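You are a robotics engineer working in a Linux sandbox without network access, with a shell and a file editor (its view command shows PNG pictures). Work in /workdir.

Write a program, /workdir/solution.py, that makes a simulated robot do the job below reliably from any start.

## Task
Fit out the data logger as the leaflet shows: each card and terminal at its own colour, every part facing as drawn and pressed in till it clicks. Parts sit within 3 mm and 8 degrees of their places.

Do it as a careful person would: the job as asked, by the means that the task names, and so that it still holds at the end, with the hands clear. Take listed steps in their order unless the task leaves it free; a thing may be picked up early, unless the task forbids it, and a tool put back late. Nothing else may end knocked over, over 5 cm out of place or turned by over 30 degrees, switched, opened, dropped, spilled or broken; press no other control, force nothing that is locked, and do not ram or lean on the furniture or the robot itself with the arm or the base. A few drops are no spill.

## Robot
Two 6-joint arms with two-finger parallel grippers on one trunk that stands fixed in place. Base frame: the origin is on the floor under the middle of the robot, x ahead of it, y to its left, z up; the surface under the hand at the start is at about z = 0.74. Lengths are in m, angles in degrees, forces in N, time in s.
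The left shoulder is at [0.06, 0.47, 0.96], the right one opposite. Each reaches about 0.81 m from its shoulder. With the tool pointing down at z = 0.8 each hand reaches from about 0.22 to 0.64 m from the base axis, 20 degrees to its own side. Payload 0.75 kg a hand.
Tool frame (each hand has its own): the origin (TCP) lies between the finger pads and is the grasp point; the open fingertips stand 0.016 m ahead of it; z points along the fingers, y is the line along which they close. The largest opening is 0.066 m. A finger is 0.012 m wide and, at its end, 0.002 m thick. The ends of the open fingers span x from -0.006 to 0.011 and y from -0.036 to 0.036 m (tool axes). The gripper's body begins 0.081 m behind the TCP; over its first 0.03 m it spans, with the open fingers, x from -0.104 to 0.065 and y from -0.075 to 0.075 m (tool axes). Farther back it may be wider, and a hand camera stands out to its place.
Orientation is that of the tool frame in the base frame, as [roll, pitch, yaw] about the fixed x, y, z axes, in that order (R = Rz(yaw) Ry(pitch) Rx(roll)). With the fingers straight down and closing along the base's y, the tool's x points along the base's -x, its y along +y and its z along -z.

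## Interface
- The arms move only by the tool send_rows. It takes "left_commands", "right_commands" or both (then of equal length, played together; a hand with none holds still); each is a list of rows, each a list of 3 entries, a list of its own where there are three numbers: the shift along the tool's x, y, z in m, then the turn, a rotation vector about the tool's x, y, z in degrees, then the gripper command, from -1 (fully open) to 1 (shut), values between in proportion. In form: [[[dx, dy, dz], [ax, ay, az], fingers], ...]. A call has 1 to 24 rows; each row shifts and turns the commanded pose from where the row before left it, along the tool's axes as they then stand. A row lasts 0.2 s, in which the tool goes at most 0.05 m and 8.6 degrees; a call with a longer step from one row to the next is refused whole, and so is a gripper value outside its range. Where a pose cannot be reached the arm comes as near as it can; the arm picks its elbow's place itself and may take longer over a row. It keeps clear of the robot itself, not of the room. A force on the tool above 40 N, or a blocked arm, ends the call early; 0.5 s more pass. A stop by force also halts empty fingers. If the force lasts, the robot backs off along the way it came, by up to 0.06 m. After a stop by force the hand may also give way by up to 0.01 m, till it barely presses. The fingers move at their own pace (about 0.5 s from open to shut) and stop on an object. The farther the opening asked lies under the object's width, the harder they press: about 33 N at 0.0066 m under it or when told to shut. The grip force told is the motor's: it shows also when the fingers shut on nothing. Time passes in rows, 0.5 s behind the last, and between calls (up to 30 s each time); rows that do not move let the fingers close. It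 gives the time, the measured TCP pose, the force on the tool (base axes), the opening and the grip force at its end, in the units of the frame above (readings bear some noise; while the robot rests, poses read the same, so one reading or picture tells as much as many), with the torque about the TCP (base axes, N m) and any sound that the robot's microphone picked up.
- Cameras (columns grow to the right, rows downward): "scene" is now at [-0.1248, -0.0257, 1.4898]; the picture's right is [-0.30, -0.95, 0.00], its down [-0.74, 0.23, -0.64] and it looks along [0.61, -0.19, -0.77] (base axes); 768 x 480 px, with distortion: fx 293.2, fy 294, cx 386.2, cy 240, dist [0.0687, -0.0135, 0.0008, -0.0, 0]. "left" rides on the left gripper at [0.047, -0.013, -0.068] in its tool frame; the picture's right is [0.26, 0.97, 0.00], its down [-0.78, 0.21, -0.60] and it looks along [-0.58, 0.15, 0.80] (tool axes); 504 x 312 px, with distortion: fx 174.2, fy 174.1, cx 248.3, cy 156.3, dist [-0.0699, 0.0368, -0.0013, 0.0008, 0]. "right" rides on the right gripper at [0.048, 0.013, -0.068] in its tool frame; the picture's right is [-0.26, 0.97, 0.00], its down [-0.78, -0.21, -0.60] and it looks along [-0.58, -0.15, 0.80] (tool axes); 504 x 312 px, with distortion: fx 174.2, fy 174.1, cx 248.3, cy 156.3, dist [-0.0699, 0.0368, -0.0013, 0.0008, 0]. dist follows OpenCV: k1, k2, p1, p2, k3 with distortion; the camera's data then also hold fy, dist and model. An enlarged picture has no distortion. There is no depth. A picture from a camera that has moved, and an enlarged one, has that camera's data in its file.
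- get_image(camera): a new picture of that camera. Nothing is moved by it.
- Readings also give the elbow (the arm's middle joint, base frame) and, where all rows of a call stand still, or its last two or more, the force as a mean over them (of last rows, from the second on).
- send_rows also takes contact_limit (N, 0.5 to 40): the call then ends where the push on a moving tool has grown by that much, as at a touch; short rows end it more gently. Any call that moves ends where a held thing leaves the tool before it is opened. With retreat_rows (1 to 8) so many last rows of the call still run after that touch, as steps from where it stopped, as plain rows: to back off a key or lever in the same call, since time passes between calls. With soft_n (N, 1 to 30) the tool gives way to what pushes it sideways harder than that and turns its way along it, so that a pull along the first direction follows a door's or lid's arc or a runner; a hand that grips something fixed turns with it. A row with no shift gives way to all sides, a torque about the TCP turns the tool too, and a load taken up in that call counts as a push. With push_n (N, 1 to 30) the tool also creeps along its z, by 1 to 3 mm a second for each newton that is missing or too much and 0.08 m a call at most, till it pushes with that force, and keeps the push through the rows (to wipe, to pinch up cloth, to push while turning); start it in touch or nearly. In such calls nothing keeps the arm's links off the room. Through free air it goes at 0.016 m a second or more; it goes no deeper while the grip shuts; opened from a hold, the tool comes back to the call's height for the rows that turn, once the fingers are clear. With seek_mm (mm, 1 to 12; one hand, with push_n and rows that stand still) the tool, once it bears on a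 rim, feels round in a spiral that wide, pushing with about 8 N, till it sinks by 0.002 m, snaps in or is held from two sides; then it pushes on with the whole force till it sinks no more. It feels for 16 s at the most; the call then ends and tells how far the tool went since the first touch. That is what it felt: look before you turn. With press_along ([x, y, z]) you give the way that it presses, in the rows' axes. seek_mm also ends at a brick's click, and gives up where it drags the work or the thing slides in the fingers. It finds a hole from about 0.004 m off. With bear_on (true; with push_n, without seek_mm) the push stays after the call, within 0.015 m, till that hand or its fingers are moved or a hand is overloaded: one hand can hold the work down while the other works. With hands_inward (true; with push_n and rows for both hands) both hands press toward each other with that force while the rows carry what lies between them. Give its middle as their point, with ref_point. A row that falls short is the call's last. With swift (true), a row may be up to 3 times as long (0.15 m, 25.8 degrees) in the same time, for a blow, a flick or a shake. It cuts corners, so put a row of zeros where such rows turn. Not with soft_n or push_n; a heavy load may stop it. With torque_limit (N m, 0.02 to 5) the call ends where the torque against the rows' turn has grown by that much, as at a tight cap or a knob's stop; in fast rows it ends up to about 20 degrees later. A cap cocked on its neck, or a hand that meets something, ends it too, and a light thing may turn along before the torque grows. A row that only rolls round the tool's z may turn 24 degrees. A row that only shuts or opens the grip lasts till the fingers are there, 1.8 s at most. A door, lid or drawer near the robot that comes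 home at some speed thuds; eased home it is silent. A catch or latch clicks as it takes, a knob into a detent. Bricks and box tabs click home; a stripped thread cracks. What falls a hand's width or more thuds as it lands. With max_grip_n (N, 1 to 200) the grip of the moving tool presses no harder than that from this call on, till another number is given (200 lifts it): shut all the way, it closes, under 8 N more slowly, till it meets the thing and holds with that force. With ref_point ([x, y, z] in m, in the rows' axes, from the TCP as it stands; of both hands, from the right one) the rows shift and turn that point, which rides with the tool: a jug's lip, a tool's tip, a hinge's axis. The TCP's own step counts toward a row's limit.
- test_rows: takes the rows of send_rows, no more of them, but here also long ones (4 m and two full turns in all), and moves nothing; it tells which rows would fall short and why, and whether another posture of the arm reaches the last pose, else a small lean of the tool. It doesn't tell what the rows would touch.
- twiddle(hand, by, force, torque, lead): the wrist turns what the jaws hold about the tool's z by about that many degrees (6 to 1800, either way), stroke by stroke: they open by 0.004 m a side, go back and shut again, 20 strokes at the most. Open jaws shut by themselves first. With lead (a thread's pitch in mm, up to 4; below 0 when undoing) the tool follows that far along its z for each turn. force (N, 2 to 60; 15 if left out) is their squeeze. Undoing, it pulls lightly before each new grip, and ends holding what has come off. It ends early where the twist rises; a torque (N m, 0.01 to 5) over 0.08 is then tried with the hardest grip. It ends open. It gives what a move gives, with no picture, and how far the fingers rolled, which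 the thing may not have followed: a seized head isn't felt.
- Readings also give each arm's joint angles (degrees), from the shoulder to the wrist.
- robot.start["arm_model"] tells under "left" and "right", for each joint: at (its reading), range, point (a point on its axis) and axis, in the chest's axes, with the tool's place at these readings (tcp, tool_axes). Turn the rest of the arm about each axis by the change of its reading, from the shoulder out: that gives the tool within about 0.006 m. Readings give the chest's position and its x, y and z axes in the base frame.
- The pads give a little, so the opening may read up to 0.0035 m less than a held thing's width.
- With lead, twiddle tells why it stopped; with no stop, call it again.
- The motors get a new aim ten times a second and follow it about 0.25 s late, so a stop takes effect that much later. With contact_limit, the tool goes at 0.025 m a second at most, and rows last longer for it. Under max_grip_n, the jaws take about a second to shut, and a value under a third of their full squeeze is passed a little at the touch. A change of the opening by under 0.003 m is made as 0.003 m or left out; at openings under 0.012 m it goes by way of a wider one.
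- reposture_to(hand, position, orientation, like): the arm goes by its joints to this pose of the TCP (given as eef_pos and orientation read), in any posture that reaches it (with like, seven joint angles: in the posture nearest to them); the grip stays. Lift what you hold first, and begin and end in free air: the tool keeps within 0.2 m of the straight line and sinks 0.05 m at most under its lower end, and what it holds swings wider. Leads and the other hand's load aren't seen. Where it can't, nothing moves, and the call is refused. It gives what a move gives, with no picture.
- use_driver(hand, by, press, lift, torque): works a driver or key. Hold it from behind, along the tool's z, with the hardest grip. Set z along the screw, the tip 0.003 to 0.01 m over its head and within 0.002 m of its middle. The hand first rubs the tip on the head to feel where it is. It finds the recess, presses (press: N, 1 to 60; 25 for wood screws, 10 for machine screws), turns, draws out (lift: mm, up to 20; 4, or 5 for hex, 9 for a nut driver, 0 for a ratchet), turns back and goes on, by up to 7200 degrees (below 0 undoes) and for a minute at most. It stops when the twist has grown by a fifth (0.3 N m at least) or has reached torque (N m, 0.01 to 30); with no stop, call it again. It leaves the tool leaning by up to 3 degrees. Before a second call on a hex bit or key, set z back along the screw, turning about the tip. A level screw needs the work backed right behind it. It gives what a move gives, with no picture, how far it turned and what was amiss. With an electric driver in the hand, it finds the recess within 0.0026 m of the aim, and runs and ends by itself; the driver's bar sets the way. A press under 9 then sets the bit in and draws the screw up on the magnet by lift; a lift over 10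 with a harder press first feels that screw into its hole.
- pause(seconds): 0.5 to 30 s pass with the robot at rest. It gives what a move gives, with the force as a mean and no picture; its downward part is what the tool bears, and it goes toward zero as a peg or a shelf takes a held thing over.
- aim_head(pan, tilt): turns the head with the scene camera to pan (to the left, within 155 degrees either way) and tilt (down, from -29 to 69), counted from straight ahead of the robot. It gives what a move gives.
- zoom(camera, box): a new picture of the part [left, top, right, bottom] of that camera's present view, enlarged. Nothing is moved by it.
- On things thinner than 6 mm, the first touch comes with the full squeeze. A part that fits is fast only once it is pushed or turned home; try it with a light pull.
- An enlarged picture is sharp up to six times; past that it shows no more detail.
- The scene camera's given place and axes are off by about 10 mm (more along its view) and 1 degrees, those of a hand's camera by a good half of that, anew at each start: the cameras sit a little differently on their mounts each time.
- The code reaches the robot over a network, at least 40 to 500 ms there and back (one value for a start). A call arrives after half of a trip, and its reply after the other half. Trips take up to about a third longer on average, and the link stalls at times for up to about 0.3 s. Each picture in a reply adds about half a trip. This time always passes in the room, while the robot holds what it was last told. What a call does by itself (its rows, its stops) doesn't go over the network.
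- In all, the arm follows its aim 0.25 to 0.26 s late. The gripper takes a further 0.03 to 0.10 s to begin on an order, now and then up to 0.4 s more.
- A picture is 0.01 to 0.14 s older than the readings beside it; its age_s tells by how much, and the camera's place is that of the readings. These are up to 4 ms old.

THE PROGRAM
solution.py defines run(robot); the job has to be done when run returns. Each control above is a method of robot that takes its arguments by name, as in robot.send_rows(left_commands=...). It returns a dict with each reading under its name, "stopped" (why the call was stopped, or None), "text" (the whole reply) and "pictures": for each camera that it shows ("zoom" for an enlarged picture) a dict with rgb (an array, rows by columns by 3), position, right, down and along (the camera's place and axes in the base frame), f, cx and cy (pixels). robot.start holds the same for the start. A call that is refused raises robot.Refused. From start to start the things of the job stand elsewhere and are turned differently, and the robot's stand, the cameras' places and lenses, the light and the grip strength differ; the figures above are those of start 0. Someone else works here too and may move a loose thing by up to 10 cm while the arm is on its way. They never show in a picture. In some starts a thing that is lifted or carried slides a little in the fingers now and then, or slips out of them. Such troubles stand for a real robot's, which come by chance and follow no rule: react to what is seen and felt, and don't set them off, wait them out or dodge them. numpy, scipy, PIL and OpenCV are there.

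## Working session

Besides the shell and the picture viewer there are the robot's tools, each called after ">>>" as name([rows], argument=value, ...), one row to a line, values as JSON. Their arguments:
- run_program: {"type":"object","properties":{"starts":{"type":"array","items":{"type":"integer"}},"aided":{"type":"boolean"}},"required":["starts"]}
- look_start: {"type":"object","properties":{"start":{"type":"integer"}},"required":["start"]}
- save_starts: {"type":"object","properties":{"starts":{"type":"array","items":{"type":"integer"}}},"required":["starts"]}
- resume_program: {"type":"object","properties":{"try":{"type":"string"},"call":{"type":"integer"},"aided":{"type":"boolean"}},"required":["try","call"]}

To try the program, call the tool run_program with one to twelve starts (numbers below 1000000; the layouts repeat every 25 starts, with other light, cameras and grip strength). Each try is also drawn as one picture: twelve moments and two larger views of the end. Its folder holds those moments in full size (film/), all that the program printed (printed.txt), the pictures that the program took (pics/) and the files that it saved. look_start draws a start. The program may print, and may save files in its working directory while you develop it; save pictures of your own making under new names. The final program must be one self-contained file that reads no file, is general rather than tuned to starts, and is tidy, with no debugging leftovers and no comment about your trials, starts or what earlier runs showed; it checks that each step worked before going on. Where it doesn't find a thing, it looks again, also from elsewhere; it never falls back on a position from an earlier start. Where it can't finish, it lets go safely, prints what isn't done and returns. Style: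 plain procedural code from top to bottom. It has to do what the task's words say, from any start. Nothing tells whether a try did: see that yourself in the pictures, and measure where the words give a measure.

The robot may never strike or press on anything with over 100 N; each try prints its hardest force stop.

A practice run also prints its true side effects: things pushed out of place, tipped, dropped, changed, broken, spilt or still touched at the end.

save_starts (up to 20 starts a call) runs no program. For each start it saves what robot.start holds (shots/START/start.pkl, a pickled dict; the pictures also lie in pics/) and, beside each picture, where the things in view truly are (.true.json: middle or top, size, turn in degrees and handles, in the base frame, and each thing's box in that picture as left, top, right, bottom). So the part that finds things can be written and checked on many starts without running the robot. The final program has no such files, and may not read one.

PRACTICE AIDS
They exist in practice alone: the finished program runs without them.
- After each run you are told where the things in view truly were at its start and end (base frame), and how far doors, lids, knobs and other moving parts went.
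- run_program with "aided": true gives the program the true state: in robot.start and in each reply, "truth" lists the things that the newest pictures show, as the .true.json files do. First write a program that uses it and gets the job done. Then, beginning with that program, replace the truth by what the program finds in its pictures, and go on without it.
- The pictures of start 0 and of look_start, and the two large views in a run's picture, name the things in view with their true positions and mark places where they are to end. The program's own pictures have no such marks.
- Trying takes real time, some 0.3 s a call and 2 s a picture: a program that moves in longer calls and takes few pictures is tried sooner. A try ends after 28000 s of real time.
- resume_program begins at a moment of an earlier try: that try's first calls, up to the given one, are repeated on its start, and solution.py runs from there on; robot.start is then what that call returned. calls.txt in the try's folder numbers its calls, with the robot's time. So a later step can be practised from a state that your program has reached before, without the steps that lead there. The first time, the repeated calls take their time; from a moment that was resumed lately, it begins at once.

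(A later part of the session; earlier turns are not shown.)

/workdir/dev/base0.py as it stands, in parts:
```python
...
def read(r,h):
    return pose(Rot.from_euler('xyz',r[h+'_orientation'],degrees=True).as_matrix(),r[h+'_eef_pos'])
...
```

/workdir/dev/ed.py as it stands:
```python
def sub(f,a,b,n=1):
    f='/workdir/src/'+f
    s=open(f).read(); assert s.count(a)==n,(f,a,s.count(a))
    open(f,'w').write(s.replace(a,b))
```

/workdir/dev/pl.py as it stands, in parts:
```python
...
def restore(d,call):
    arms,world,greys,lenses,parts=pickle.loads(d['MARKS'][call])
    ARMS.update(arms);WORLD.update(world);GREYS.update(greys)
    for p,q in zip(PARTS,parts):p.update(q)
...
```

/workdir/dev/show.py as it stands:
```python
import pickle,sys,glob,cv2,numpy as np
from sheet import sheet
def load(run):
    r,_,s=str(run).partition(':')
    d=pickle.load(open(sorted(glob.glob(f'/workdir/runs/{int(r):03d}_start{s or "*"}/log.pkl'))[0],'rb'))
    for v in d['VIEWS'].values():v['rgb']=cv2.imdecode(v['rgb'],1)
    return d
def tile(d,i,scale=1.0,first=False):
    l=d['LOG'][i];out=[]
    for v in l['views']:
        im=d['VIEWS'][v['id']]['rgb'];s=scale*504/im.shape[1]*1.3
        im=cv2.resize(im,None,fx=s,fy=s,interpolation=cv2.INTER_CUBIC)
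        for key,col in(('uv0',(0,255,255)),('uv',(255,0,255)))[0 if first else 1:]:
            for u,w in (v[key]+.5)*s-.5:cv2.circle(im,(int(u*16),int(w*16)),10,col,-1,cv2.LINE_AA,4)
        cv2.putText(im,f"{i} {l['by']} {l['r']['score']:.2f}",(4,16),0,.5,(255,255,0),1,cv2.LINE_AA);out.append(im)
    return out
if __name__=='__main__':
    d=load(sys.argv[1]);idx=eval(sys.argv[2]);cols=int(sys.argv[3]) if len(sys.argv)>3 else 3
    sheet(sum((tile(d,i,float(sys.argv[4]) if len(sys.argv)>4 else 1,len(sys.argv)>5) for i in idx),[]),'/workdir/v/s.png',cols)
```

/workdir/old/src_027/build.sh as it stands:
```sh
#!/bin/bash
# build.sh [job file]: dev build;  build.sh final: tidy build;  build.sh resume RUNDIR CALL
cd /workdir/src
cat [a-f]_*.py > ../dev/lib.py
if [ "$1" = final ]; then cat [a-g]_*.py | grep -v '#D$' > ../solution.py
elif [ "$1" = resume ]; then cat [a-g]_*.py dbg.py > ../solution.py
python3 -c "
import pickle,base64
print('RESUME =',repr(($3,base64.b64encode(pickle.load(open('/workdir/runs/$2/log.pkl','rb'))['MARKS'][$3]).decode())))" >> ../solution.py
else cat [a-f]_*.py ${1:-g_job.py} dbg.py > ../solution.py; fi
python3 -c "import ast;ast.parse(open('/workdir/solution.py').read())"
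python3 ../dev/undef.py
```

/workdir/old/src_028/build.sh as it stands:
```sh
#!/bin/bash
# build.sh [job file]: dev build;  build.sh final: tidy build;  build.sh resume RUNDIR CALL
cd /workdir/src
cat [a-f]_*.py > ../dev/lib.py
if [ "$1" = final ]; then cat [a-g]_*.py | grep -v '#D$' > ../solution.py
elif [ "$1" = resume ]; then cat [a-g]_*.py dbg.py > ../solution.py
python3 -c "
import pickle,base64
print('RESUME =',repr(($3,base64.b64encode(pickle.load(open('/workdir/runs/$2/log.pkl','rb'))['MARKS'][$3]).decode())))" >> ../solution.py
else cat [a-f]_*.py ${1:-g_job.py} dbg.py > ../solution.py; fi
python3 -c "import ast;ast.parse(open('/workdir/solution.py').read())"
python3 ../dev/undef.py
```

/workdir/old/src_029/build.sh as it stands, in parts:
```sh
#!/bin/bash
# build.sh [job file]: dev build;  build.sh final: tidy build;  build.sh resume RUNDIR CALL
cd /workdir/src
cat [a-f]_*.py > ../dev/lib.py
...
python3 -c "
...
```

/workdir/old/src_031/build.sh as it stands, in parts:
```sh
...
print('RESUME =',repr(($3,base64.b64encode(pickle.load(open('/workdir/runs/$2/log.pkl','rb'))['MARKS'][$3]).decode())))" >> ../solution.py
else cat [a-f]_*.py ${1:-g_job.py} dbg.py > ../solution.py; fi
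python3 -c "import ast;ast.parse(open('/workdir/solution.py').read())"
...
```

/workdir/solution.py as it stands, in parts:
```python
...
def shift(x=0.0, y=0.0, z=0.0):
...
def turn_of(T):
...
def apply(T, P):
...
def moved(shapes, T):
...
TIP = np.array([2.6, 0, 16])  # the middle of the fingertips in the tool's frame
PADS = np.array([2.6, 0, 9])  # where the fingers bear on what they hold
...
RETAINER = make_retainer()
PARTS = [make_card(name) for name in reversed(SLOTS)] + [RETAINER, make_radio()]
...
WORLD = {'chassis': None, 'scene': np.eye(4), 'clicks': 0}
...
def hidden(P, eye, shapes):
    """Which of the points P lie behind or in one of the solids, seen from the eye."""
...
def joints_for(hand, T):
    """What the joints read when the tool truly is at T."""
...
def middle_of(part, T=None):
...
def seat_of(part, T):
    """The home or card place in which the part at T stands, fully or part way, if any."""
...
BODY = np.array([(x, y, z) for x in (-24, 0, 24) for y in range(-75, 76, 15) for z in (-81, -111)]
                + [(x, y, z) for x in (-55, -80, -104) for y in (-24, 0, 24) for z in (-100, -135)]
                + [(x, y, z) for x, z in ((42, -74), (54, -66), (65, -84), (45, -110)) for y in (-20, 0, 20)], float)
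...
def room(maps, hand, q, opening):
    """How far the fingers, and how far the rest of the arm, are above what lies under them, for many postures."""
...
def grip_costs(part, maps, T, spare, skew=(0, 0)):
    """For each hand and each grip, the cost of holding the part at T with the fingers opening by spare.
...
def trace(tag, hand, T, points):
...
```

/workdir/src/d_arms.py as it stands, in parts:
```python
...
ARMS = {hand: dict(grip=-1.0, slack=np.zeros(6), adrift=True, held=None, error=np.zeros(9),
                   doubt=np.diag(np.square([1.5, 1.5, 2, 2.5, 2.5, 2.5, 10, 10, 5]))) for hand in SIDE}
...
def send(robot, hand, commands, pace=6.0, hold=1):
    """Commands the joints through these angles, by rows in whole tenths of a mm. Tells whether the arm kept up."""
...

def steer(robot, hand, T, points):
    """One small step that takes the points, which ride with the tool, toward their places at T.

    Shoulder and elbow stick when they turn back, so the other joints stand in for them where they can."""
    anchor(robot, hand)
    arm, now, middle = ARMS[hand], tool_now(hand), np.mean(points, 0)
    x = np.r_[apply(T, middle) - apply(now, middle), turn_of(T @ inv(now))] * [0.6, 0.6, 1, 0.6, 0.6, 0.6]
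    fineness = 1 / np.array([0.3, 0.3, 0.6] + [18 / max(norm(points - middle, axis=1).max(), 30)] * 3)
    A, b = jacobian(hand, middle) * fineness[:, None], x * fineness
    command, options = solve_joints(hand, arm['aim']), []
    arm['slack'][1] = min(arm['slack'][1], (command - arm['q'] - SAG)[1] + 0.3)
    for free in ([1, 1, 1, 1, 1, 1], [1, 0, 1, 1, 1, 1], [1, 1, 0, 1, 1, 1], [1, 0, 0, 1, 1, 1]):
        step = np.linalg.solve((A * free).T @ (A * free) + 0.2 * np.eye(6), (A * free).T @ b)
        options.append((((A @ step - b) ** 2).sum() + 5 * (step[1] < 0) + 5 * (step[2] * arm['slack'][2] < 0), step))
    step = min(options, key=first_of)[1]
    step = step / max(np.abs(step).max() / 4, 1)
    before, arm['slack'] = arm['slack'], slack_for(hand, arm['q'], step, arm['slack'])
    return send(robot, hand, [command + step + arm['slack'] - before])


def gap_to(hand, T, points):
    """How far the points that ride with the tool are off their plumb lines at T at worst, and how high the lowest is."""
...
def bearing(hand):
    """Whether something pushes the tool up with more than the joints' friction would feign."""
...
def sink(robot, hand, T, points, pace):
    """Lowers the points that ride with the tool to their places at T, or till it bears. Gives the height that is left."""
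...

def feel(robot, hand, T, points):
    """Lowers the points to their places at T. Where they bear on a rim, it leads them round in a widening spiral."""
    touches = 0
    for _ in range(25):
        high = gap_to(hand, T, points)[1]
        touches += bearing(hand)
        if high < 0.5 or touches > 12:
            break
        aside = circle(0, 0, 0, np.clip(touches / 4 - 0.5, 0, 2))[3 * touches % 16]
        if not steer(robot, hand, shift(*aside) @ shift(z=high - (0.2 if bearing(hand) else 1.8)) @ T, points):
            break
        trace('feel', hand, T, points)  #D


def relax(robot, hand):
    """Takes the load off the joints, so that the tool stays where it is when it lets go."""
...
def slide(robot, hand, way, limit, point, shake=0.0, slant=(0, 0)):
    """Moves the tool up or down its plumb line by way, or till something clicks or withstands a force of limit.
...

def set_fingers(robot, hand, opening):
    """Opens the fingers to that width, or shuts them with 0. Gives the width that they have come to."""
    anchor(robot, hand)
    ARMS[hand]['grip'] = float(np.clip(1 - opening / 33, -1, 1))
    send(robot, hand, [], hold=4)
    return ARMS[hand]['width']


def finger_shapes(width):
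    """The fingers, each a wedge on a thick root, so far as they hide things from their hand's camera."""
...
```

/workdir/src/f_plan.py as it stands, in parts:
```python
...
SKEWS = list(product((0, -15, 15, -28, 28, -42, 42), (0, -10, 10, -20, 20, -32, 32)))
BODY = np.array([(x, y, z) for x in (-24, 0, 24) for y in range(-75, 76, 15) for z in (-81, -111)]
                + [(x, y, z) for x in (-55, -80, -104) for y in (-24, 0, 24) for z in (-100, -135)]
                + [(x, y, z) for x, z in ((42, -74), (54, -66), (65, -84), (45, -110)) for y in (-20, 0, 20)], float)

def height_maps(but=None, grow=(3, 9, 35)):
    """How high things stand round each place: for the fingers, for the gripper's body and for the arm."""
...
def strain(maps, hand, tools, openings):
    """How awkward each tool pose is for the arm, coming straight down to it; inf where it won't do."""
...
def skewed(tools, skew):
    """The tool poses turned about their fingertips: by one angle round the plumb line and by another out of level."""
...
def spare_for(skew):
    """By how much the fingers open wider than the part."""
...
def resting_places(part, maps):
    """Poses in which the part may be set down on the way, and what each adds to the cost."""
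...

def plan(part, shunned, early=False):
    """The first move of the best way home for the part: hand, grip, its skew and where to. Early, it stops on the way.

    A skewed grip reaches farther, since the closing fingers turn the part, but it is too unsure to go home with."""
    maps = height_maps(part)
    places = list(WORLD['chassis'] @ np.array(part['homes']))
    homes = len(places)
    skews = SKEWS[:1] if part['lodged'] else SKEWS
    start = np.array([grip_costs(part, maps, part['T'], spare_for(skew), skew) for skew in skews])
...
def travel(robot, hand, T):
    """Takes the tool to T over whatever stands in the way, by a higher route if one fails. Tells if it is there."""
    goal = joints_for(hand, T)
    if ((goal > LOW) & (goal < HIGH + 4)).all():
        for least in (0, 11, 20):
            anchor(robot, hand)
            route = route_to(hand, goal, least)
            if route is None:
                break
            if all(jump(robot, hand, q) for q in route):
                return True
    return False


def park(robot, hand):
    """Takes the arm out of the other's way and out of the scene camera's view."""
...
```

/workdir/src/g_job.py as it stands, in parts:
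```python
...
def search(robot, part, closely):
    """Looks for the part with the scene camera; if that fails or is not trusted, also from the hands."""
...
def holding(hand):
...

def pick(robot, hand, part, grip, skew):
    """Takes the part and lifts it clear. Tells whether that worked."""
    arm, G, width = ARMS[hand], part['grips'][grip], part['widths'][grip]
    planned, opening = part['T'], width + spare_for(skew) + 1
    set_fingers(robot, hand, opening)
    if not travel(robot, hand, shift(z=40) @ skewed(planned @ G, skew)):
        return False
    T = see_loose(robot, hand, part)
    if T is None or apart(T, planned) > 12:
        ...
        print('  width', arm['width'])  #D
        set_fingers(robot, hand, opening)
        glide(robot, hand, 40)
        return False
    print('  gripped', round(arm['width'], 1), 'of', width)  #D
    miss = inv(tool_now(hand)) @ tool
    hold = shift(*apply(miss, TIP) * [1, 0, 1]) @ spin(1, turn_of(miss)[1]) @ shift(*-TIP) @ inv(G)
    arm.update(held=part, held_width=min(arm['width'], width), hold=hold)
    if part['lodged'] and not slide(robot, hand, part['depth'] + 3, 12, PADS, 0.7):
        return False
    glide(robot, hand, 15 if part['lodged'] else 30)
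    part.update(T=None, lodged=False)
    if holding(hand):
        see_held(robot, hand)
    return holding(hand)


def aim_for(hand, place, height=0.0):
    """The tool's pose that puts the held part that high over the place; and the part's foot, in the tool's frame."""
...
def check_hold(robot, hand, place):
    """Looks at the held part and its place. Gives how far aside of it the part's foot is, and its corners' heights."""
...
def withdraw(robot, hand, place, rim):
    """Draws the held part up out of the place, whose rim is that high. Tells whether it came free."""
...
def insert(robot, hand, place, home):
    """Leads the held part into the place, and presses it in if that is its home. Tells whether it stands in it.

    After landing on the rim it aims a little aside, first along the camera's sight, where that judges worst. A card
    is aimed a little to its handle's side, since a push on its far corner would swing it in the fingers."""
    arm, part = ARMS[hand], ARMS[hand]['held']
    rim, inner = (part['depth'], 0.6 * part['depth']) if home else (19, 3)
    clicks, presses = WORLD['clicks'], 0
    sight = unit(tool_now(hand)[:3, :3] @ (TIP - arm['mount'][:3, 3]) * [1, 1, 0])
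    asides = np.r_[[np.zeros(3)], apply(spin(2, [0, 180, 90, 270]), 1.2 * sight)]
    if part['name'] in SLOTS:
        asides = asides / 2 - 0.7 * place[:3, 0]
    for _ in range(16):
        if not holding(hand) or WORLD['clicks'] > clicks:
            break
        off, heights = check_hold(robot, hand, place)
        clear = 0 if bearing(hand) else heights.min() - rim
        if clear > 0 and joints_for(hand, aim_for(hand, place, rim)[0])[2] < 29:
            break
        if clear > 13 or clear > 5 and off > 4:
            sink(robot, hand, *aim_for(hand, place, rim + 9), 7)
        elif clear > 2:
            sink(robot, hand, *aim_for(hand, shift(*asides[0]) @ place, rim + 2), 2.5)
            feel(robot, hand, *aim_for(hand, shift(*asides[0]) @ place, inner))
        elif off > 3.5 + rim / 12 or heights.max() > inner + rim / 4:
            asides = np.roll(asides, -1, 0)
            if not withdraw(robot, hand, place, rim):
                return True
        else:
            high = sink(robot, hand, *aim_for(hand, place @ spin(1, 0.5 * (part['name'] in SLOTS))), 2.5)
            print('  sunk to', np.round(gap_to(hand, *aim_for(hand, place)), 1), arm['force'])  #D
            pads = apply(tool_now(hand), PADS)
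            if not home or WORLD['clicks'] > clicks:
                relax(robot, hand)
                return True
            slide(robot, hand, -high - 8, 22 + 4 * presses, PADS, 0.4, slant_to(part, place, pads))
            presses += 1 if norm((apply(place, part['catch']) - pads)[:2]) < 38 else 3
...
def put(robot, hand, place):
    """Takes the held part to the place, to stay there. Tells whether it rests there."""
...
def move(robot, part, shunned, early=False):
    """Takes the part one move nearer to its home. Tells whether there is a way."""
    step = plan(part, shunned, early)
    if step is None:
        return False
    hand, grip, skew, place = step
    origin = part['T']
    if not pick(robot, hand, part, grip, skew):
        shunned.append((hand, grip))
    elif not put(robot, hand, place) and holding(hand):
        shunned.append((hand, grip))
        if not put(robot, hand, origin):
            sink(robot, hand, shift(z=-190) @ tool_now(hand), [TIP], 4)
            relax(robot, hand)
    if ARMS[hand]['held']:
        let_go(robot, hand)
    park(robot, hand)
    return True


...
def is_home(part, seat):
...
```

View /workdir/v/s.png

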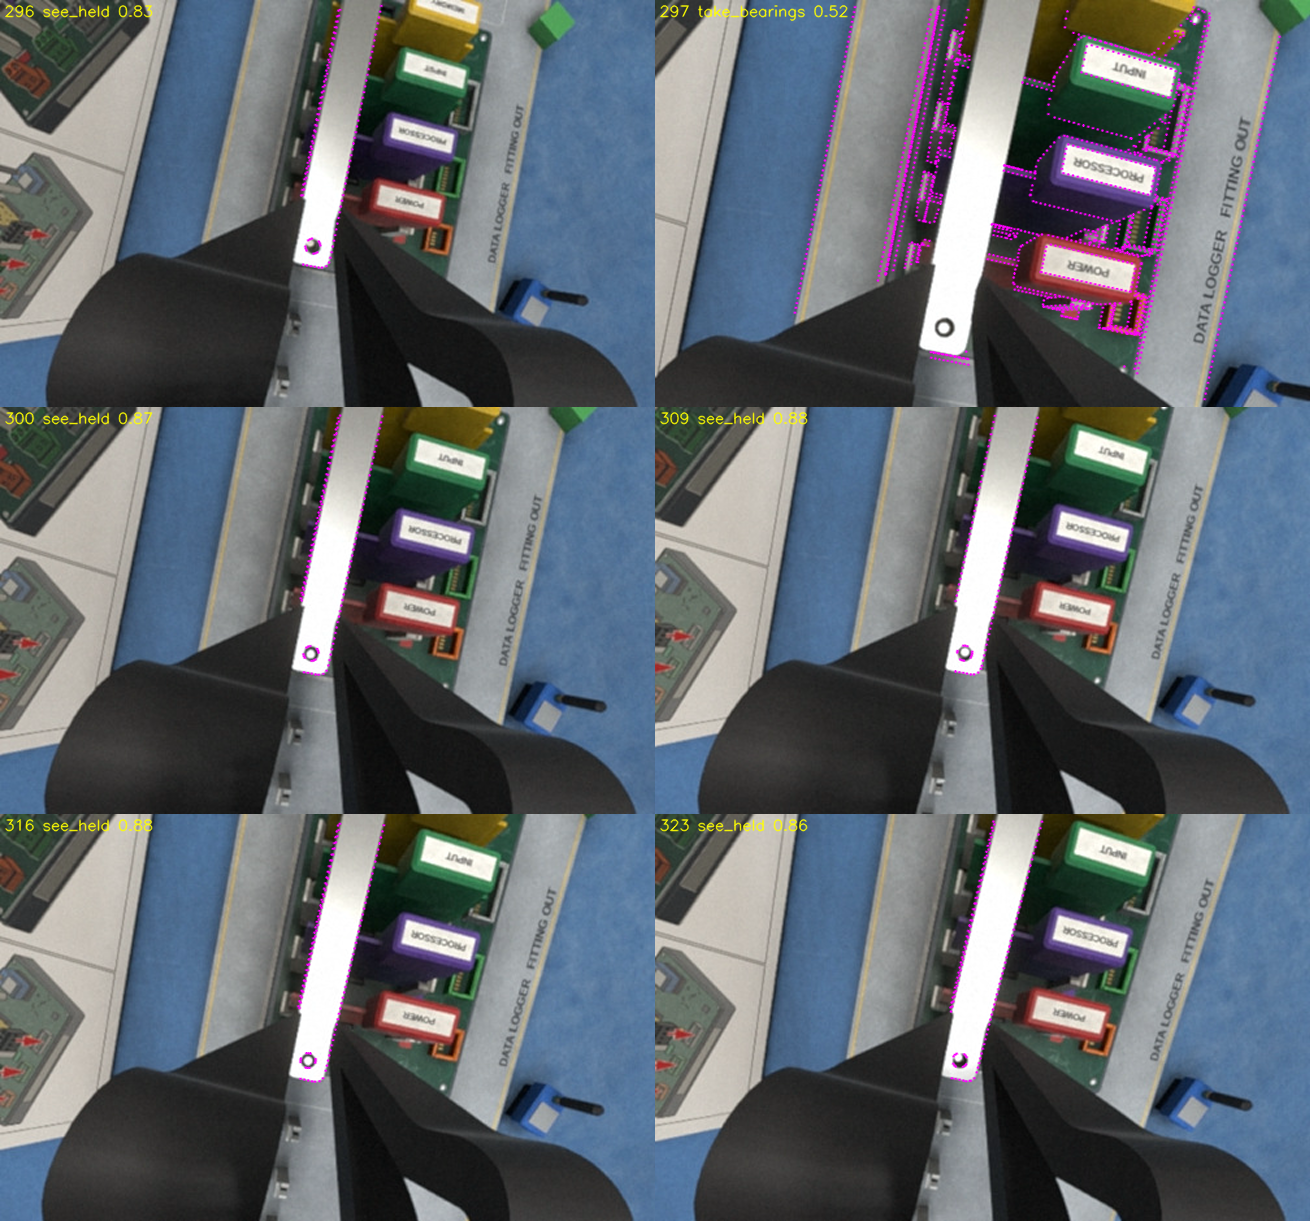

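```bash
cd /workdir; for r in runs/028_* runs/029_* runs/031_* runs/039_*; do echo "== $r"; awk '/== card retainer/{f=1} /== radio/{f=0} f' $r/printed.txt | awk '/plan card retainer.*home/{g=1; getline; print $1,$2,$3,$4,$5,$6} g&&/misfit/{m=$0} g&&/^  slid|sunk to|heard/{if(m!=""){printf "   %s ->", m; m=""}; print $1,$2,$3,$4}' | cut -c1-110; done 2>/dev/null | head -150
```

```text
== runs/028_start0
right tips [ 0. 54. 5.]
     misfit [0.7 2. ] [ 1.5  0.7 -0.4] ->sunk to [0.6 0.4]
slid -1.6 of -8.4
heard snap  
slid -1.2 of -10.0
== runs/028_start1
left tips [ 0. 54. 5.]
     misfit [1.4 3.9] [-2.1  0.3  0.2] ->slid 9.3 of 6.6
     misfit [1.2 2.4] [-2.6  0.7  0. ] ->slid 17.0 of 7.7
     misfit [1.6 4.4] [-0.5  0.6  0. ] ->sunk to [1.4 2.9]
heard snap  
slid -15.0 of -10.9
slid -0.5 of -7.6
slid -0.6 of -8.5
slid -0.7 of -5.7
== runs/028_start10
left tips [ 0. -54. 5.]
     misfit [2.3 2.2] [-2.3  0.2  0.9] ->slid 8.1 of 8.0
     misfit [1.5 2.1] [-3.   0.1  0.4] ->slid 13.5 of 9.3
     misfit [1.4 4.3] [-1.1  0.3  0.2] ->slid 12.3 of 6.9
     misfit [1.2 3.4] [-0.8  1.4  0.4] ->sunk to [0.7 0.8]
slid -5.3 of -8.8
heard snap  
slid -1.1 of -8.6
== runs/028_start11
right tips [ 0. -54. 5.]
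     misfit [0.9 5. ] [ 0.7 -0.  -0.4] ->slid 8.7 of 7.4
     misfit [1.2 2.2] [ 4.6  0.4 -0.2] ->slid 7.7 of 8.0
     misfit [0.7 2.5] [2.4 0.8 0.1] ->slid 9.3 of 8.8
     misfit [ 1.2 16.9] [ 2.2  0.6 -0.1] ->heard snap  
== runs/028_start2
left tips [ 0. 54. 5.]
     misfit [ 1.8 14.9] [-1.2  0.3 -0.1] ->heard snap  
== runs/028_start5
-- call 531 cpu 136 
== card retainer   
-- call 549 cpu 165 
Not done: card retainer, radio module,
== runs/028_start7
right tips [ 0. 40. 5.]
     misfit [1.1 3.4] [-0.3  0.8  0.4] ->sunk to [ 1.
heard snap  
slid -1.0 of -7.9
== runs/028_start9
left tips [ 0. -54. 5.]
     misfit [1.  6.1] [-0.3  0.3 -0.6] ->slid 15.2 of 4.0
     misfit [1.4 6.4] [-0.3  1.3 -0.7] ->slid 6.6 of 3.6
     misfit [1.1 3.5] [-0.2 -0.1 -0.1] ->sunk to [1. 0.2]
slid -9.6 of -8.2
heard snap  
slid -1.1 of -9.9
== runs/029_start12
left tips [ 0. -54. 5.]
     misfit [1.4 2.4] [-2.2  0.9  0.5] ->slid 9.1 of 8.0
     misfit [3.3 7.4] [-2.5  0.2 -0.8] ->slid 1.8 of 2.5
     misfit [1.2 2.7] [-1.7  0.6  0.1] ->slid 15.9 of 9.6
     misfit [1.7 2. ] [-3.2  1.2 -0.2] ->slid 9.1 of 9.7
     misfit [0.5 3.1] [-2.   0.4  0.1] ->slid 11.7 of 7.0
     misfit [0.7 4.7] [-0.2  0.1 -0.1] ->sunk to [0.8 0.9]
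slid -3.4 of -8.9
heard snap  
slid -1.4 of -8.2
== runs/029_start13
== runs/029_start14
left tips [ 0. -54. 5.]
     misfit [0.8 4.3] [-2.1  0.5  0.1] ->slid 6.2 of 6.9
     misfit [0.9 3.2] [-2.5  0.1  0.1] ->slid 13.2 of 7.2
     misfit [0.9 3.2] [-2.4  0.4 -0.2] ->slid 6.6 of 7.2
left tips [ 0. -54. 5.]
     misfit [1.3 6. ] [-0.1  1.  -0.6] ->slid 8.4 of 6.2
     misfit [2.1 7.1] [-0.6  0.2  0.1] ->slid 3.4 of 3.0
     misfit [1.7 3.6] [ 0.1  0.6 -0.5] ->heard snap  
sunk to [ 2.1
== runs/029_start15
left tips [ 0. -40. 5.]
     misfit [1.3 6.2] [-0.1 -0.   0. ] ->slid 9.5 of 4.1
     misfit [2.3 6.9] [-0.   0.3 -0.2] ->slid 4.4 of 3.1
     misfit [1.5 4.2] [ 0.6  0.4 -0.6] ->sunk to [1.5 4.1]
heard snap  
slid -5.8 of -12.1
== runs/029_start16
right tips [ 0. -54. 5.]
     misfit [0.9 3.4] [ 3.   0.8 -0.4] ->slid 7.3 of 7.3
     misfit [1.  4.1] [-0.   0.5 -0.1] ->sunk to [1.2 2.7]
heard snap  
slid -1.1 of -10.7
== runs/029_start17
left tips [ 0. 54. 5.]
     misfit [2.2 2.6] [-6.1 -0.1  0.5] ->slid 11.4 of 7.6
     misfit [1.1 5.4] [-2.   0.3  0.1] ->slid 11.0 of 6.0
     misfit [0.8 3.5] [-2.6  0.3 -0.2] ->slid 12.7 of 6.9
left tips [ 0. 54. 5.]
     misfit [0.9 2.7] [-0.2 -0.4 -0.2] ->sunk to [0.6 1.3]
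slid -3.2 of -9.3
heard snap  
slid -0.8 of -9.5
== runs/029_start18
left tips [ 0. 54. 5.]
     misfit [0.8 2.2] [ 0.2 -0.4  0.2] ->sunk to [0.8 0.8]
slid -1.0 of -8.8
heard snap  
slid -1.3 of -9.8
== runs/031_start13
right tips [ 0. -54. 5.]
     misfit [0.3 6. ] [ 0.1 -0.1  0.2] ->slid 5.0 of 5.5
     misfit [0.4 1.8] [-0.2  0.6 -0. ] ->sunk to [0.7 0.6]
slid -3.1 of -8.6
heard snap  
slid -1.1 of -10.7
== runs/031_start19
left tips [ 0. 40. 5.]
     misfit [1.  3.9] [-2.8  0.1  0.2] ->slid 5.4 of 6.1
     misfit [1.2 4.7] [-1.4  0.4  0. ] ->slid 8.9 of 5.2
     misfit [1.1 4.5] [-1.8  0.4 -0.1] ->slid 7.2 of 5.7
     misfit [0.7 5.6] [-1.2  0.6  0. ] ->slid 5.6 of 4.4
     misfit [0.5 3.7] [-2.3  0.4 -0. ] ->slid 4.1 of 4.3
     misfit [1.2 3.8] [-2.3  0.4 -0.3] ->slid 8.3 of 6.2
left tips [ 0. 54. 5.]
     misfit [0.2 0.9] [-0.4  0.3 -0. ] ->sunk to [0.7 0.5]
slid -4.5 of -8.5
heard snap  
slid -1.3 of -11.9
== runs/031_start20
-- call 487 cpu 171 
left tips [ 0. 40. 5.]
== runs/031_start21
left tips [ 0. 54. 5.]
     misfit [1.1 5.4] [-3.5  1.1 -0.5] ->slid 5.2 of 5.2
     misfit [0.9 3.8] [-0.2 -0.2 -0.2] ->sunk to [0.9 0.8]
slid -6.6 of -8.8
heard snap  
slid -1.0 of -10.0
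== runs/031_start22
left tips [ 0. 40. 5.]
     misfit [0.5 3.7] [-1.5  0.3  0.1] ->slid 15.4 of 8.1
     misfit [2.  8.2] [-1.7  0.  -0.7] ->slid 3.9 of 2.1
     misfit [0.6 3.5] [-0.4  0.4 -0.2] ->sunk to [1.3 1.9]
heard snap  
slid -0.9 of -9.9
== runs/031_start23
left tips [ 0. 54. 5.]
left tips [ 0. 54. 5.]
     misfit [3.1 4.7] [-0.7 -0.1  0.7] ->slid 7.4 of 7.5
     misfit [2.1 5.7] [-0.4  0.  -0.2] ->slid 9.4 of 4.1
     misfit [1.8 3.6] [-0.3  0.5 -0.2] ->sunk to [ 1.6
slid -2.4 of -7.2
heard snap  
slid -1.1 of -9.4
== runs/031_start24
```

```bash
cd /workdir/src; cat a_shapes.py | sed -n 1,153p
```

```text
"""Fits out the data logger: four cards, the retainer, the radio and three terminals.

Every thing is known by its shape and is found by laying that shape's edges on the cameras' pictures. A planner
chooses the hand and the grip, and sets a part down on the way where no single grip serves. Lengths are in mm,
angles in degrees, poses are 4 x 4 matrices in the base frame.
"""
from itertools import product

import cv2
import numpy as np
from numpy.linalg import inv, norm
from scipy.spatial import cKDTree
from scipy.spatial.transform import Rotation

RANDOM = np.random.default_rng(0)


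# ---------------------------------------------------------------- poses

def pose(R=np.eye(3), p=(0, 0, 0)):
    T = np.tile(np.eye(4), np.shape(R)[:-2] + (1, 1))
    T[..., :3, :3] = R
    T[..., :3, 3] = p
    return T


def shift(x=0.0, y=0.0, z=0.0):
    return pose(p=(x, y, z))


def spin(axis, angle):
    """A turn, or many, about one coordinate axis."""
    a = np.radians(angle)
    i, j = (axis + 1) % 3, (axis + 2) % 3
    T = np.tile(np.eye(4), np.shape(a) + (1, 1))
    T[..., i, i] = T[..., j, j] = np.cos(a)
    T[..., j, i], T[..., i, j] = np.sin(a), -np.sin(a)
    return T


def turn_of(T):
    return Rotation.from_matrix(T[..., :3, :3]).as_rotvec(degrees=True)


def nudged(T, x, pivot):
    """T shifted by x[:3] and turned by x[3:] about the pivot, for one x or many."""
    R = Rotation.from_rotvec(x[..., 3:], degrees=True).as_matrix()
    return pose(R, pivot + x[..., :3] - R @ pivot) @ T


def apply(T, P):
    P = np.asarray(P, float)
    moved_points = P @ np.swapaxes(T[..., :3, :3], -1, -2)
    return moved_points + (T[..., None, :3, 3] if T.ndim > 2 and P.ndim > 1 else T[..., :3, 3])


def unit(v):
    return v / np.maximum(norm(v, axis=-1, keepdims=True), 1e-12)


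def first_of(row):
    return row[0]


def doubt(sizes, axes=np.eye(4)):
    """The covariance of a shift and a turn that are uncertain by these sizes along the given axes."""
    R = np.kron(np.eye(2), axes[:3, :3])
    return R @ np.diag(np.square(sizes)) @ R.T


# ---------------------------------------------------------------- shapes

def ring(x0, x1, y0, y1, z, r=0.0):
    """A rectangle at height z, anticlockwise, with corners of radius r."""
    if r == 0:
        return np.array([[x1, y1, z], [x0, y1, z], [x0, y0, z], [x1, y0, z]], float)
    corners = [(x1 - r, y1 - r), (x0 + r, y1 - r), (x0 + r, y0 + r), (x1 - r, y0 + r)]
    return np.array([[x + r * np.cos(a), y + r * np.sin(a), z] for k, (x, y) in enumerate(corners)
                     for a in np.radians(90 * k + np.arange(0, 91, 30))])


def circle(x, y, z, r):
    a = np.radians(np.arange(0, 360, 22.5))
    return np.c_[x + r * np.cos(a), y + r * np.sin(a), np.full(len(a), z)]


def loft(*rings):
    """A convex solid through rings of equally many corners, given from the bottom up."""
    V = np.array(rings, float)
    W = np.roll(V, -1, 1)
    side = unit(np.cross(W[1:] - V[:-1], V[1:] - W[:-1]))
    caps = unit(np.cross(V, W).sum(1)[[0, -1]]) * [[-1], [1]]
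    n = V.shape[1]
    around = np.concatenate([np.tile(caps[0], (1, n, 1)), side, np.tile(caps[1], (1, n, 1))])
    edges = np.concatenate([np.stack([V, W, around[:-1], around[1:]], 2).reshape(-1, 4, 3),
                            np.stack([V[:-1], V[1:], np.roll(side, 1, 1), side], 2).reshape(-1, 4, 3)])
    normals = np.r_[side.reshape(-1, 3), caps]
    corners = V.reshape(-1, 3)
    return dict(edges=edges, sharp=(edges[:, 2] * edges[:, 3]).sum(1) < 0.8, corners=corners,
                planes=np.c_[normals, -(normals @ corners.T).max(1)])


def box(x0, x1, y0, y1, z0, z1, r=0.0):
    return loft(ring(x0, x1, y0, y1, z0, r), ring(x0, x1, y0, y1, z1, r))


def rod(x, y, r, z0, z1):
    return loft(circle(x, y, z0, r), circle(x, y, z1, r))


def pebble(x0, x1, y0, y1, z0, z1, r):
    """A box with all its edges rounded."""
    steps = [(r - r * np.sin(a), r - r * np.cos(a)) for a in np.radians([10, 37, 63, 90])]
    levels = [(z0 + dz, e) for e, dz in steps] + [(z1 - dz, e) for e, dz in steps[::-1]]
    return loft(*[ring(x0 + e, x1 - e, y0 + e, y1 - e, z, r - e) for z, e in levels])


def line(points, normal=(0, 0, 1)):
    """A line through the points that is seen from the side of the normal and hides nothing."""
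    V = np.array(points, float)
    n = np.tile(normal, (len(V) - 1, 1))
    return dict(edges=np.stack([V[:-1], V[1:], n, n], 1), sharp=np.ones(len(n), bool), corners=V, planes=None)


def mark(outline):
    """An outline drawn on a top face. Its short normal keeps it out of grazing views."""
    return line(np.r_[outline, outline[:1]], (0, 0, 0.1))


def moved(shapes, T):
    out = []
    for s in shapes:
        edges = s['edges'] @ T[:3, :3].T
        edges[:, :2] += T[:3, 3]
        planes = None if s['planes'] is None else s['planes'] @ inv(T)
        out.append(dict(s, edges=edges, corners=apply(T, s['corners']), planes=planes))
    return out


def wall(x0, x1, y0, y1, z0, z1, cut_x, cut_y):
    """A box whose top is bevelled at x1 and at y0."""
    return loft(ring(x0, x1, y0, y1, z0), ring(x0, x1, y0, y1, z1 - cut_x - cut_y),
                ring(x0, x1 - cut_x, y0 + cut_y, y1, z1))


def pocket(x, y, hx, hy, thick, z0, z1, lead, cheek=None):
    """Walls with a lead-in round an opening of half sizes hx, hy; with cheek, the long sides are only stubs."""
    spans = [(-hx, hx)] if cheek is None else [(-hx, cheek - hx), (hx - cheek, hx)]
    walls = [wall(-hx - thick, -hx, -hy - thick, hy + thick, z0, z1, lead, 0)]
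    walls += [wall(a, b, hy, hy + thick, z0, z1, 0, lead) for a, b in spans]
    return moved(walls + moved(walls, spin(2, 180)), shift(x, y))
```

```bash
cd /workdir/src; PYTHONPATH=../dev python3 - <<'E'
from ed import sub
sub('d_arms.py','''def steer(robot, hand, T, points):
    """One small step that takes the points, which ride with the tool, toward their places at T.

    Shoulder and elbow stick when they turn back, so the other joints stand in for them where they can."""''','''def steer(robot, hand, T, points, wiggle=0.0):
    """One small step that takes the points, which ride with the tool, toward their places at T.

    Shoulder and elbow stick when they turn back, so the other joints stand in for them where they can. On the way the
    tool rolls to and fro by wiggle."""''')
sub('d_arms.py','''    return send(robot, hand, [command + step + arm['slack'] - before])
''','''    share = np.linspace(0, 1, 9 if wiggle else 2)[1:, None]
    rolls = np.sin(2 * np.pi * share) * [0, 0, 0, 0, 0, wiggle]
    return send(robot, hand, command + share * (step + arm['slack'] - before) + rolls)
''')
sub('d_arms.py','def feel(robot, hand, T, points):','def feel(robot, hand, T, points, wiggle):')
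sub('d_arms.py','''        if not steer(robot, hand, shift(*aside) @ shift(z=high - (0.2 if bearing(hand) else 1.8)) @ T, points):''','''        if not steer(robot, hand, shift(*aside[:2], high - (0.2 if bearing(hand) else 1.8)) @ T, points, wiggle):''')
sub('f_plan.py','''BODY = np.array([(x, y, z) for x in (-24, 0, 24) for y in range(-75, 76, 15) for z in (-81, -111)]
                + [(x, y, z) for x in (-55, -80, -104) for y in (-24, 0, 24) for z in (-100, -135)]
''','''BODY = np.array([(x, y, z) for x, z in ((-24, -111), (-24, -96), (-24, -81), (-8, -81), (8, -81), (24, -81), (24, -96),
                                        (24, -111)) for y in range(-75, 76, 15)]
                + [(x, y, z) for x in (-40, -56, -72, -88, -104) for y in (-24, -8, 8, 24) for z in (max(x - 50, -100), -135)]
''')
sub('f_plan.py','''def plan(part, shunned, early=False):''','''def spare_place(hand, origin):
    """Where the held part, which was taken from origin, is best set down if it won't go where it was meant to."""
    arm, maps = ARMS[hand], height_maps()
    places, extras = map(np.array, zip((origin, 10), *resting_places(arm['held'], maps)))
    return places[(strain(maps, hand, places @ inv(arm['hold']), arm['width'] + 10) + extras / 2).argmin()]


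def plan(part, shunned, early=False):''')
sub('g_job.py','''def pick(robot, hand, part, grip, skew):''','''def clearest_opening(hand, part, tool, opening):
    """The opening with which the fingers hide least of the part from their camera; the given one if that will do."""
    eye, points = apply(tool, ARMS[hand]['mount'][:3, 3]), apply(part['T'], part['corners'])
    print('  hidden', [round(hidden(points, eye, moved(finger_shapes(width), tool)).mean(), 2) for width in (opening, 66, 0)])  #D
    return min((opening, 66, 0), key=lambda width: hidden(points, eye, moved(finger_shapes(width), tool)).mean()
               - 0.25 * (width == opening))


def pick(robot, hand, part, grip, skew):''')
sub('g_job.py','''    set_fingers(robot, hand, opening)
    if not travel(robot, hand, shift(z=40) @ skewed(planned @ G, skew)):
        return False
''','''    over = shift(z=40) @ skewed(planned @ G, skew)
    set_fingers(robot, hand, clearest_opening(hand, part, over, opening))
    if not travel(robot, hand, over):
        return False
''')
sub('g_job.py','''        return False
    sink(robot, hand, shift(z=16) @ tool, [TIP], 9)
''','''        return False
    set_fingers(robot, hand, opening)
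    sink(robot, hand, shift(z=16) @ tool, [TIP], 9)
''')
sub('g_job.py','''    if part['lodged'] and not slide(robot, hand, part['depth'] + 3, 12, PADS, 0.7):
        return False
''','''    if part['lodged'] and not slide(robot, hand, part['depth'] + 3, 12, PADS, 0.7):
        seat = seat_of(part, planned)
        WORLD['clicks'] += is_home(part, seat) and planned[2, 3] < seat[2, 3] + 2.5  # it is fast, though nothing was heard
        return False
''')
sub('g_job.py','''    is aimed a little to its handle's side, since a push on its far corner would swing it in the fingers."""''','''    is aimed a little to its handle's side, since a push on its far corner would swing it in the fingers. The
    retainer's far end is wiggled over its pin."""''')
sub('g_job.py','''    clicks, presses = WORLD['clicks'], 0
    sight''','''    clicks, presses, swings, wiggle = WORLD['clicks'], 0, 0, 1.5 * (part is RETAINER)
    sight''')
sub('g_job.py','''        if not holding(hand) or WORLD['clicks'] > clicks:
            break
        off, heights = check_hold(robot, hand, place)
        clear = 0 if bearing(hand) else heights.min() - rim
''','''        blocked = bearing(hand)
        if blocked or gap_to(hand, *aim_for(hand, place))[1] < rim:
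            relax(robot, hand)  # a click would not be heard while pictures are taken
        if not holding(hand) or WORLD['clicks'] > clicks:
            break
        off, heights = check_hold(robot, hand, place)
        clear, outside = 0 if blocked else heights.min() - rim, heights > inner + rim / 4
''')
sub('g_job.py','''place, inner))
        elif off > 3.5 + rim / 12 or heights.max() > inner + rim / 4:
            asides = np.roll(asides, -1, 0)
            if not withdraw(robot, hand, place, rim):
                return True
''','''place, inner), wiggle)
        elif off > 3.5 + rim / 12 or (outside.all() if wiggle else outside.any()):
            asides, swings = np.roll(asides, -1, 0), 0
            if not withdraw(robot, hand, place, rim):
                return True
        elif outside.any() and swings < 2:
            swings += 1
            for _ in range(3):
                steer(robot, hand, *aim_for(hand, place, heights.min()), wiggle + swings / 2)
                trace('swing', hand, *aim_for(hand, place))  #D
''')
sub('g_job.py','''        if not put(robot, hand, origin):''','''        if not put(robot, hand, spare_place(hand, origin)):''')
E
./build.sh; cd ../dev; cat > r4.py <<'E'
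from pl import *
import solution as S
d=load('39:28');restore(d,92);R=PARTS[5];R['T']=d['LOG'][86]['T']
for _ in range(3):
    sh=globals().setdefault('sh',[])
    hand,g,skew,place=plan(R,sh,True);sh.append((hand,g))
    print(clearest_opening(hand,R,shift(z=40)@skewed(R['T']@R['grips'][g],skew),9+spare_for(skew)))
for g,skew in((1298,(0,-32)),):print(clearest_opening(hand,R,shift(z=40)@skewed(R['T']@R['grips'][g],skew),9+spare_for(skew)))
E
python3 r4.py
```

```text
unused globals ['make_card', 'make_terminal']
  plan radio module 21.3 12.3 (0, -32) [330. -60. 740.]
    right tips [11.  0. 43.] closing [-1. -0.  0.] along [ 0.67  0.31 -0.67] [-0.25  0.7  -0.67] x up 0.74
  hidden [np.float64(1.0), np.float64(0.3), np.float64(1.0)]
66
  plan radio module 22.6 13.3 (0, -32) [ 340. -150.  740.]
    right tips [11.  0. 43.] closing [-1.  0.  0.] along [ 0.58  0.05 -0.81] [ 0.    0.59 -0.81] x up 0.58
  hidden [np.float64(0.85), np.float64(0.3), np.float64(0.6)]
66
  plan radio module 23.3 14.3 (0, -32) [330. -60. 740.]
    right tips [11.  0. 43.] closing [-1. -0.  0.] along [ 0.67  0.31 -0.67] [-0.25  0.7  -0.67] x up 0.74
  hidden [np.float64(1.0), np.float64(0.3), np.float64(1.0)]
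66
  hidden [np.float64(0.85), np.float64(0.3), np.float64(0.76)]
66
```

```bash
cd /workdir/src; PYTHONPATH=../dev python3 - <<'E'
from ed import sub
s=open('g_job.py').read()
a=s.index('def clearest_opening');b=s.index('def pick(')
s=s[:a]+'''def clearest_opening(hand, part, tool, opening):
    """The opening with which the fingers hide least of the part from their camera; the given one if that will do."""
    eye, points = apply(tool, ARMS[hand]['mount'][:3, 3]), apply(part['T'], part['corners'])
    widths = np.array([opening, 66, 0])
    hiding = np.array([hidden(points, eye, moved(finger_shapes(width), tool)).mean() for width in widths])
    cramped = room(height_maps(), hand, joints_for(hand, np.array([tool] * 3)), widths)[0] < 8
    print('  hidden', hiding, cramped)  #D
    return widths[(hiding + [0, 0.25, 0.25] + cramped * [0, 1, 1]).argmin()]


'''+s[b:]
open('g_job.py','w').write(s)
E
./build.sh; cd ../dev; python3 r4.py | grep -v plan; cat > rp.py <<'E'
# replan all stored checkpoints with the current planner
import re,glob,io,contextlib
from pl import *
import solution as S
for run in sorted(sum((glob.glob(f'/workdir/runs/{r}_start*') for r in sys.argv[1:]),[])):
    d=pickle.load(open(run+'/log.pkl','rb'));txt=open(run+'/printed.txt').read();out=[]
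    for m in re.finditer(r'-- call (\d+) cpu \d+\n(?:(?!-- call).*\n)*?  plan ([a-z ]+) (\S+) (\S+) ',txt):
        call,name,old=int(m[1]),m[2],float(m[3])
        if call not in d['MARKS']:continue
        restore(d,call);p=next(p for p in PARTS if p['name']==name)
        if p['T'] is None:continue
        f=io.StringIO()
        with contextlib.redirect_stdout(f):plan(p,[])
        g=re.search(r'plan [a-z ]+ (\S+) (\S+) ',f.getvalue())
        if g and (abs(float(g[1])-old)>1.5 or float(g[2])>6):out.append(f'{name.split()[0]}@{call} {old}->{g[1]}({g[2]})')
    print(run[-11:],out,flush=True)
E
timeout 560 python3 rp.py 039 031 029 028 2>&1 | cut -c1-250
```

```text
unused globals ['make_card', 'make_terminal']
    right tips [11.  0. 43.] closing [-1. -0.  0.] along [ 0.67  0.31 -0.67] [-0.25  0.7  -0.67] x up 0.74
  hidden [1.  0.3 1. ] [False False False]
66.0
    right tips [11.  0. 43.] closing [-1.  0.  0.] along [ 0.58  0.05 -0.81] [ 0.    0.59 -0.81] x up 0.58
  hidden [0.85 0.3  0.6 ] [False False False]
66.0
    right tips [11.  0. 43.] closing [-1. -0.  0.] along [ 0.67  0.31 -0.67] [-0.25  0.7  -0.67] x up 0.74
  hidden [1.  0.3 1. ] [False False False]
66.0
  hidden [0.85 0.3  0.76] [False False False]
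66.0
/028_start0 ['three@896 13.1->8.8(1.3)']
/028_start1 ['card@489 6.7->11.7(0.0)', 'four@1082 13.0->8.1(1.4)']
028_start10 []
028_start11 []
Traceback (most recent call last):
  File "/workdir/dev/rp.py", line 8, in <module>
    call,name,old=int(m[1]),m[2],float(m[3])
                                 ~~~~~^^^^^^
ValueError: could not convert string to float: '(0,'
```

```bash
cd /workdir/dev; sed -i 's/plan (\[a-z \]+) /plan ([a-z ]+?(?:card|retainer|module|terminal)) /; s/plan \[a-z \]+ (/plan [a-z ]+?(?:card|retainer|module|terminal) (/' rp.py; timeout 570 python3 rp.py 039 031 029 028 2>&1 | cut -c1-250
```

```text
/028_start0 ['three@896 13.1->8.8(1.3)']
/028_start1 ['card@489 6.7->11.7(0.0)', 'four@1082 13.0->8.1(1.4)']
028_start10 []
028_start11 []
/028_start2 ['memory@315 9.8->6.6(2.2)', 'input@752 inf->4.6(1.7)', 'input@764 inf->inf(inf)', 'power@980 5.8->inf(inf)', 'input@1079 inf->inf(inf)', 'input@1090 12.5->inf(2.4)', 'input@1465 6.7->4.6(1.8)']
/028_start5 ['card@499 21.6->21.5(9.7)', 'card@521 inf->21.7(9.9)', 'card@531 inf->inf(inf)', 'card@540 inf->inf(inf)', 'card@549 inf->inf(inf)']
/028_start7 ['four@908 8.9->12.1(6.0)']
/028_start9 ['card@647 9.5->14.8(0.2)', 'three@1060 13.4->8.7(1.6)', 'four@1309 2.7->0.7(0.2)']
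029_start12 ['card@414 6.5->11.6(0.0)', 'radio@651 4.7->2.8(0.7)', 'two@710 10.5->6.5(0.4)']
029_start13 ['memory@148 inf->2.7(1.3)', 'memory@174 6.7->inf(inf)', 'processor@859 9.1->6.4(2.0)', 'processor@1017 10.9->6.9(2.0)', 'processor@1147 12.5->7.0(2.0)', 'processor@1220 11.4->6.2(1.8)', 'processor@1284 11.5->6.5(2.0)', 'processor@1352 11
029_start14 ['card@498 8.2->6.1(2.5)']
029_start15 []
029_start16 ['four@898 9.0->13.0(0.0)']
029_start17 ['card@421 9.8->14.9(0.0)', 'card@533 8.6->6.7(2.3)']
029_start18 ['card@496 8.1->13.3(0.1)']
031_start13 ['four@1116 8.3->6.3(0.2)']
031_start19 ['card@441 5.0->10.5(0.1)']
031_start20 ['card@464 inf->23.9(11.8)']
031_start21 []
031_start22 ['card@539 8.1->11.8(0.1)', 'two@704 9.3->7.6(1.3)']
031_start23 ['card@404 6.6->8.6(2.2)', 'card@427 9.0->11.6(0.0)']
031_start24 ['card@773 8.4->10.9(2.6)', 'three@1081 13.1->8.3(1.4)']
039_start26 []
039_start27 ['card@436 6.0->8.8(2.5)', 'three@977 12.6->8.2(1.0)']
039_start28 ['card@630 5.9->11.1(0.1)', 'radio@690 inf->inf(inf)', 'radio@692 inf->inf(inf)', 'radio@702 inf->inf(inf)', 'radio@704 inf->inf(inf)']
039_start29 ['card@482 6.8->12.0(0.1)', 'card@1090 inf->inf(inf)']
039_start30 ['three@840 12.5->8.3(1.5)']
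039_start45 ['card@537 19.1->17.3(4.9)', 'card@761 8.0->11.3(0.0)', 'card@947 8.2->11.4(0.0)']
```

```bash
cd /workdir/dev; cat > rp2.py <<'E'
import re,glob,io,contextlib
from pl import *
import solution as S
NEW=S.BODY.copy()
OLD=np.array([(x, y, z) for x in (-24, 0, 24) for y in range(-75, 76, 15) for z in (-81, -111)]
                + [(x, y, z) for x in (-55, -80, -104) for y in (-24, 0, 24) for z in (-100, -135)]
                + [(x, y, z) for x, z in ((42, -74), (54, -66), (65, -84), (45, -110)) for y in (-20, 0, 20)], float)
for run,call in (('028_start1',489),('029_start12',414),('039_start29',482),('039_start28',630),('031_start19',441)):
    d=pickle.load(open('/workdir/runs/'+run+'/log.pkl','rb'));restore(d,call);p=PARTS[4]
    print(run,middle_of(p).round(),turn_of(p['T']).round())
    for B in (OLD,NEW):
        S.BODY=B;plan(p,[])
        maps=height_maps(p)
        c=np.array([grip_costs(p,maps,T,6) for T in WORLD['chassis']@np.array(p['homes'])]);print('   best home grip',c.min().round(1),(c<4).sum())
E
python3 rp2.py | cut -c1-150
```

```text
028_start1 [330. -60. 743.] [ 0.  0. -0.]
  plan card retainer 11.7 0.0 (0, 0) [330. -60. 740.]
    right tips [0. 0. 5.] closing [-1.  0.  0.] along [-0.  0. -1.] [-0. -0. -1.] x up -0.0
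   best home grip 2.5 20
  plan card retainer 11.7 0.0 (0, 0) [330. -60. 740.]
    right tips [0. 0. 5.] closing [-1.  0.  0.] along [-0.  0. -1.] [-0. -0. -1.] x up -0.0
   best home grip 2.5 20
029_start12 [320.  -0. 743.] [  0.   0. 180.]
  plan card retainer 11.6 0.0 (0, 0) [320.   0. 740.]
    left tips [0. 0. 5.] closing [1. 0. 0.] along [-0. -0. -1.] [-0. -0. -1.] x up 0.0
   best home grip 2.4 24
  plan card retainer 11.6 0.0 (0, 0) [320.   0. 740.]
    left tips [0. 0. 5.] closing [1. 0. 0.] along [-0. -0. -1.] [-0. -0. -1.] x up 0.0
   best home grip 2.4 24
039_start29 [320.   0. 743.] [ 0. -0.  0.]
  plan card retainer 12.0 0.1 (0, 0) [340. 150. 740.]
    left tips [0. 0. 5.] closing [1. 0. 0.] along [ 0.  0. -1.] [ 0.  0. -1.] x up 0.0
   best home grip 2.5 12
  plan card retainer 12.0 0.1 (0, 0) [340. 150. 740.]
    left tips [0. 0. 5.] closing [1. 0. 0.] along [ 0.  0. -1.] [ 0.  0. -1.] x up 0.0
   best home grip 2.5 12
039_start28 [ 340. -151.  743.] [-0.  0. -0.]
  plan card retainer 11.1 0.1 (0, 0) [ 340. -150.  740.]
    right tips [0. 0. 5.] closing [-1.  0.  0.] along [-0. -0. -1.] [ 0.  0. -1.] x up 0.0
   best home grip 2.3 32
  plan card retainer 11.1 0.1 (0, 0) [ 340. -150.  740.]
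    right tips [0. 0. 5.] closing [-1.  0.  0.] along [-0. -0. -1.] [ 0.  0. -1.] x up 0.0
   best home grip 2.3 32
031_start19 [322.   2. 742.] [ 1. -0.  0.]
  plan card retainer 10.5 0.1 (0, 0) [340. 150. 740.]
    left tips [0. 0. 5.] closing [1. 0. 0.] along [ 0.01  0.01 -1.  ] [-0. -0. -1.] x up 0.01
   best home grip 1.9 56
  plan card retainer 10.5 0.1 (0, 0) [340. 150. 740.]
    left tips [0. 0. 5.] closing [1. 0. 0.] along [ 0.01  0.01 -1.  ] [-0. -0. -1.] x up 0.01
   best home grip 1.9 56
```

```bash
cd /workdir; src/build.sh; cp -r src old/src_044
```

```text
unused globals ['make_card', 'make_terminal']
```

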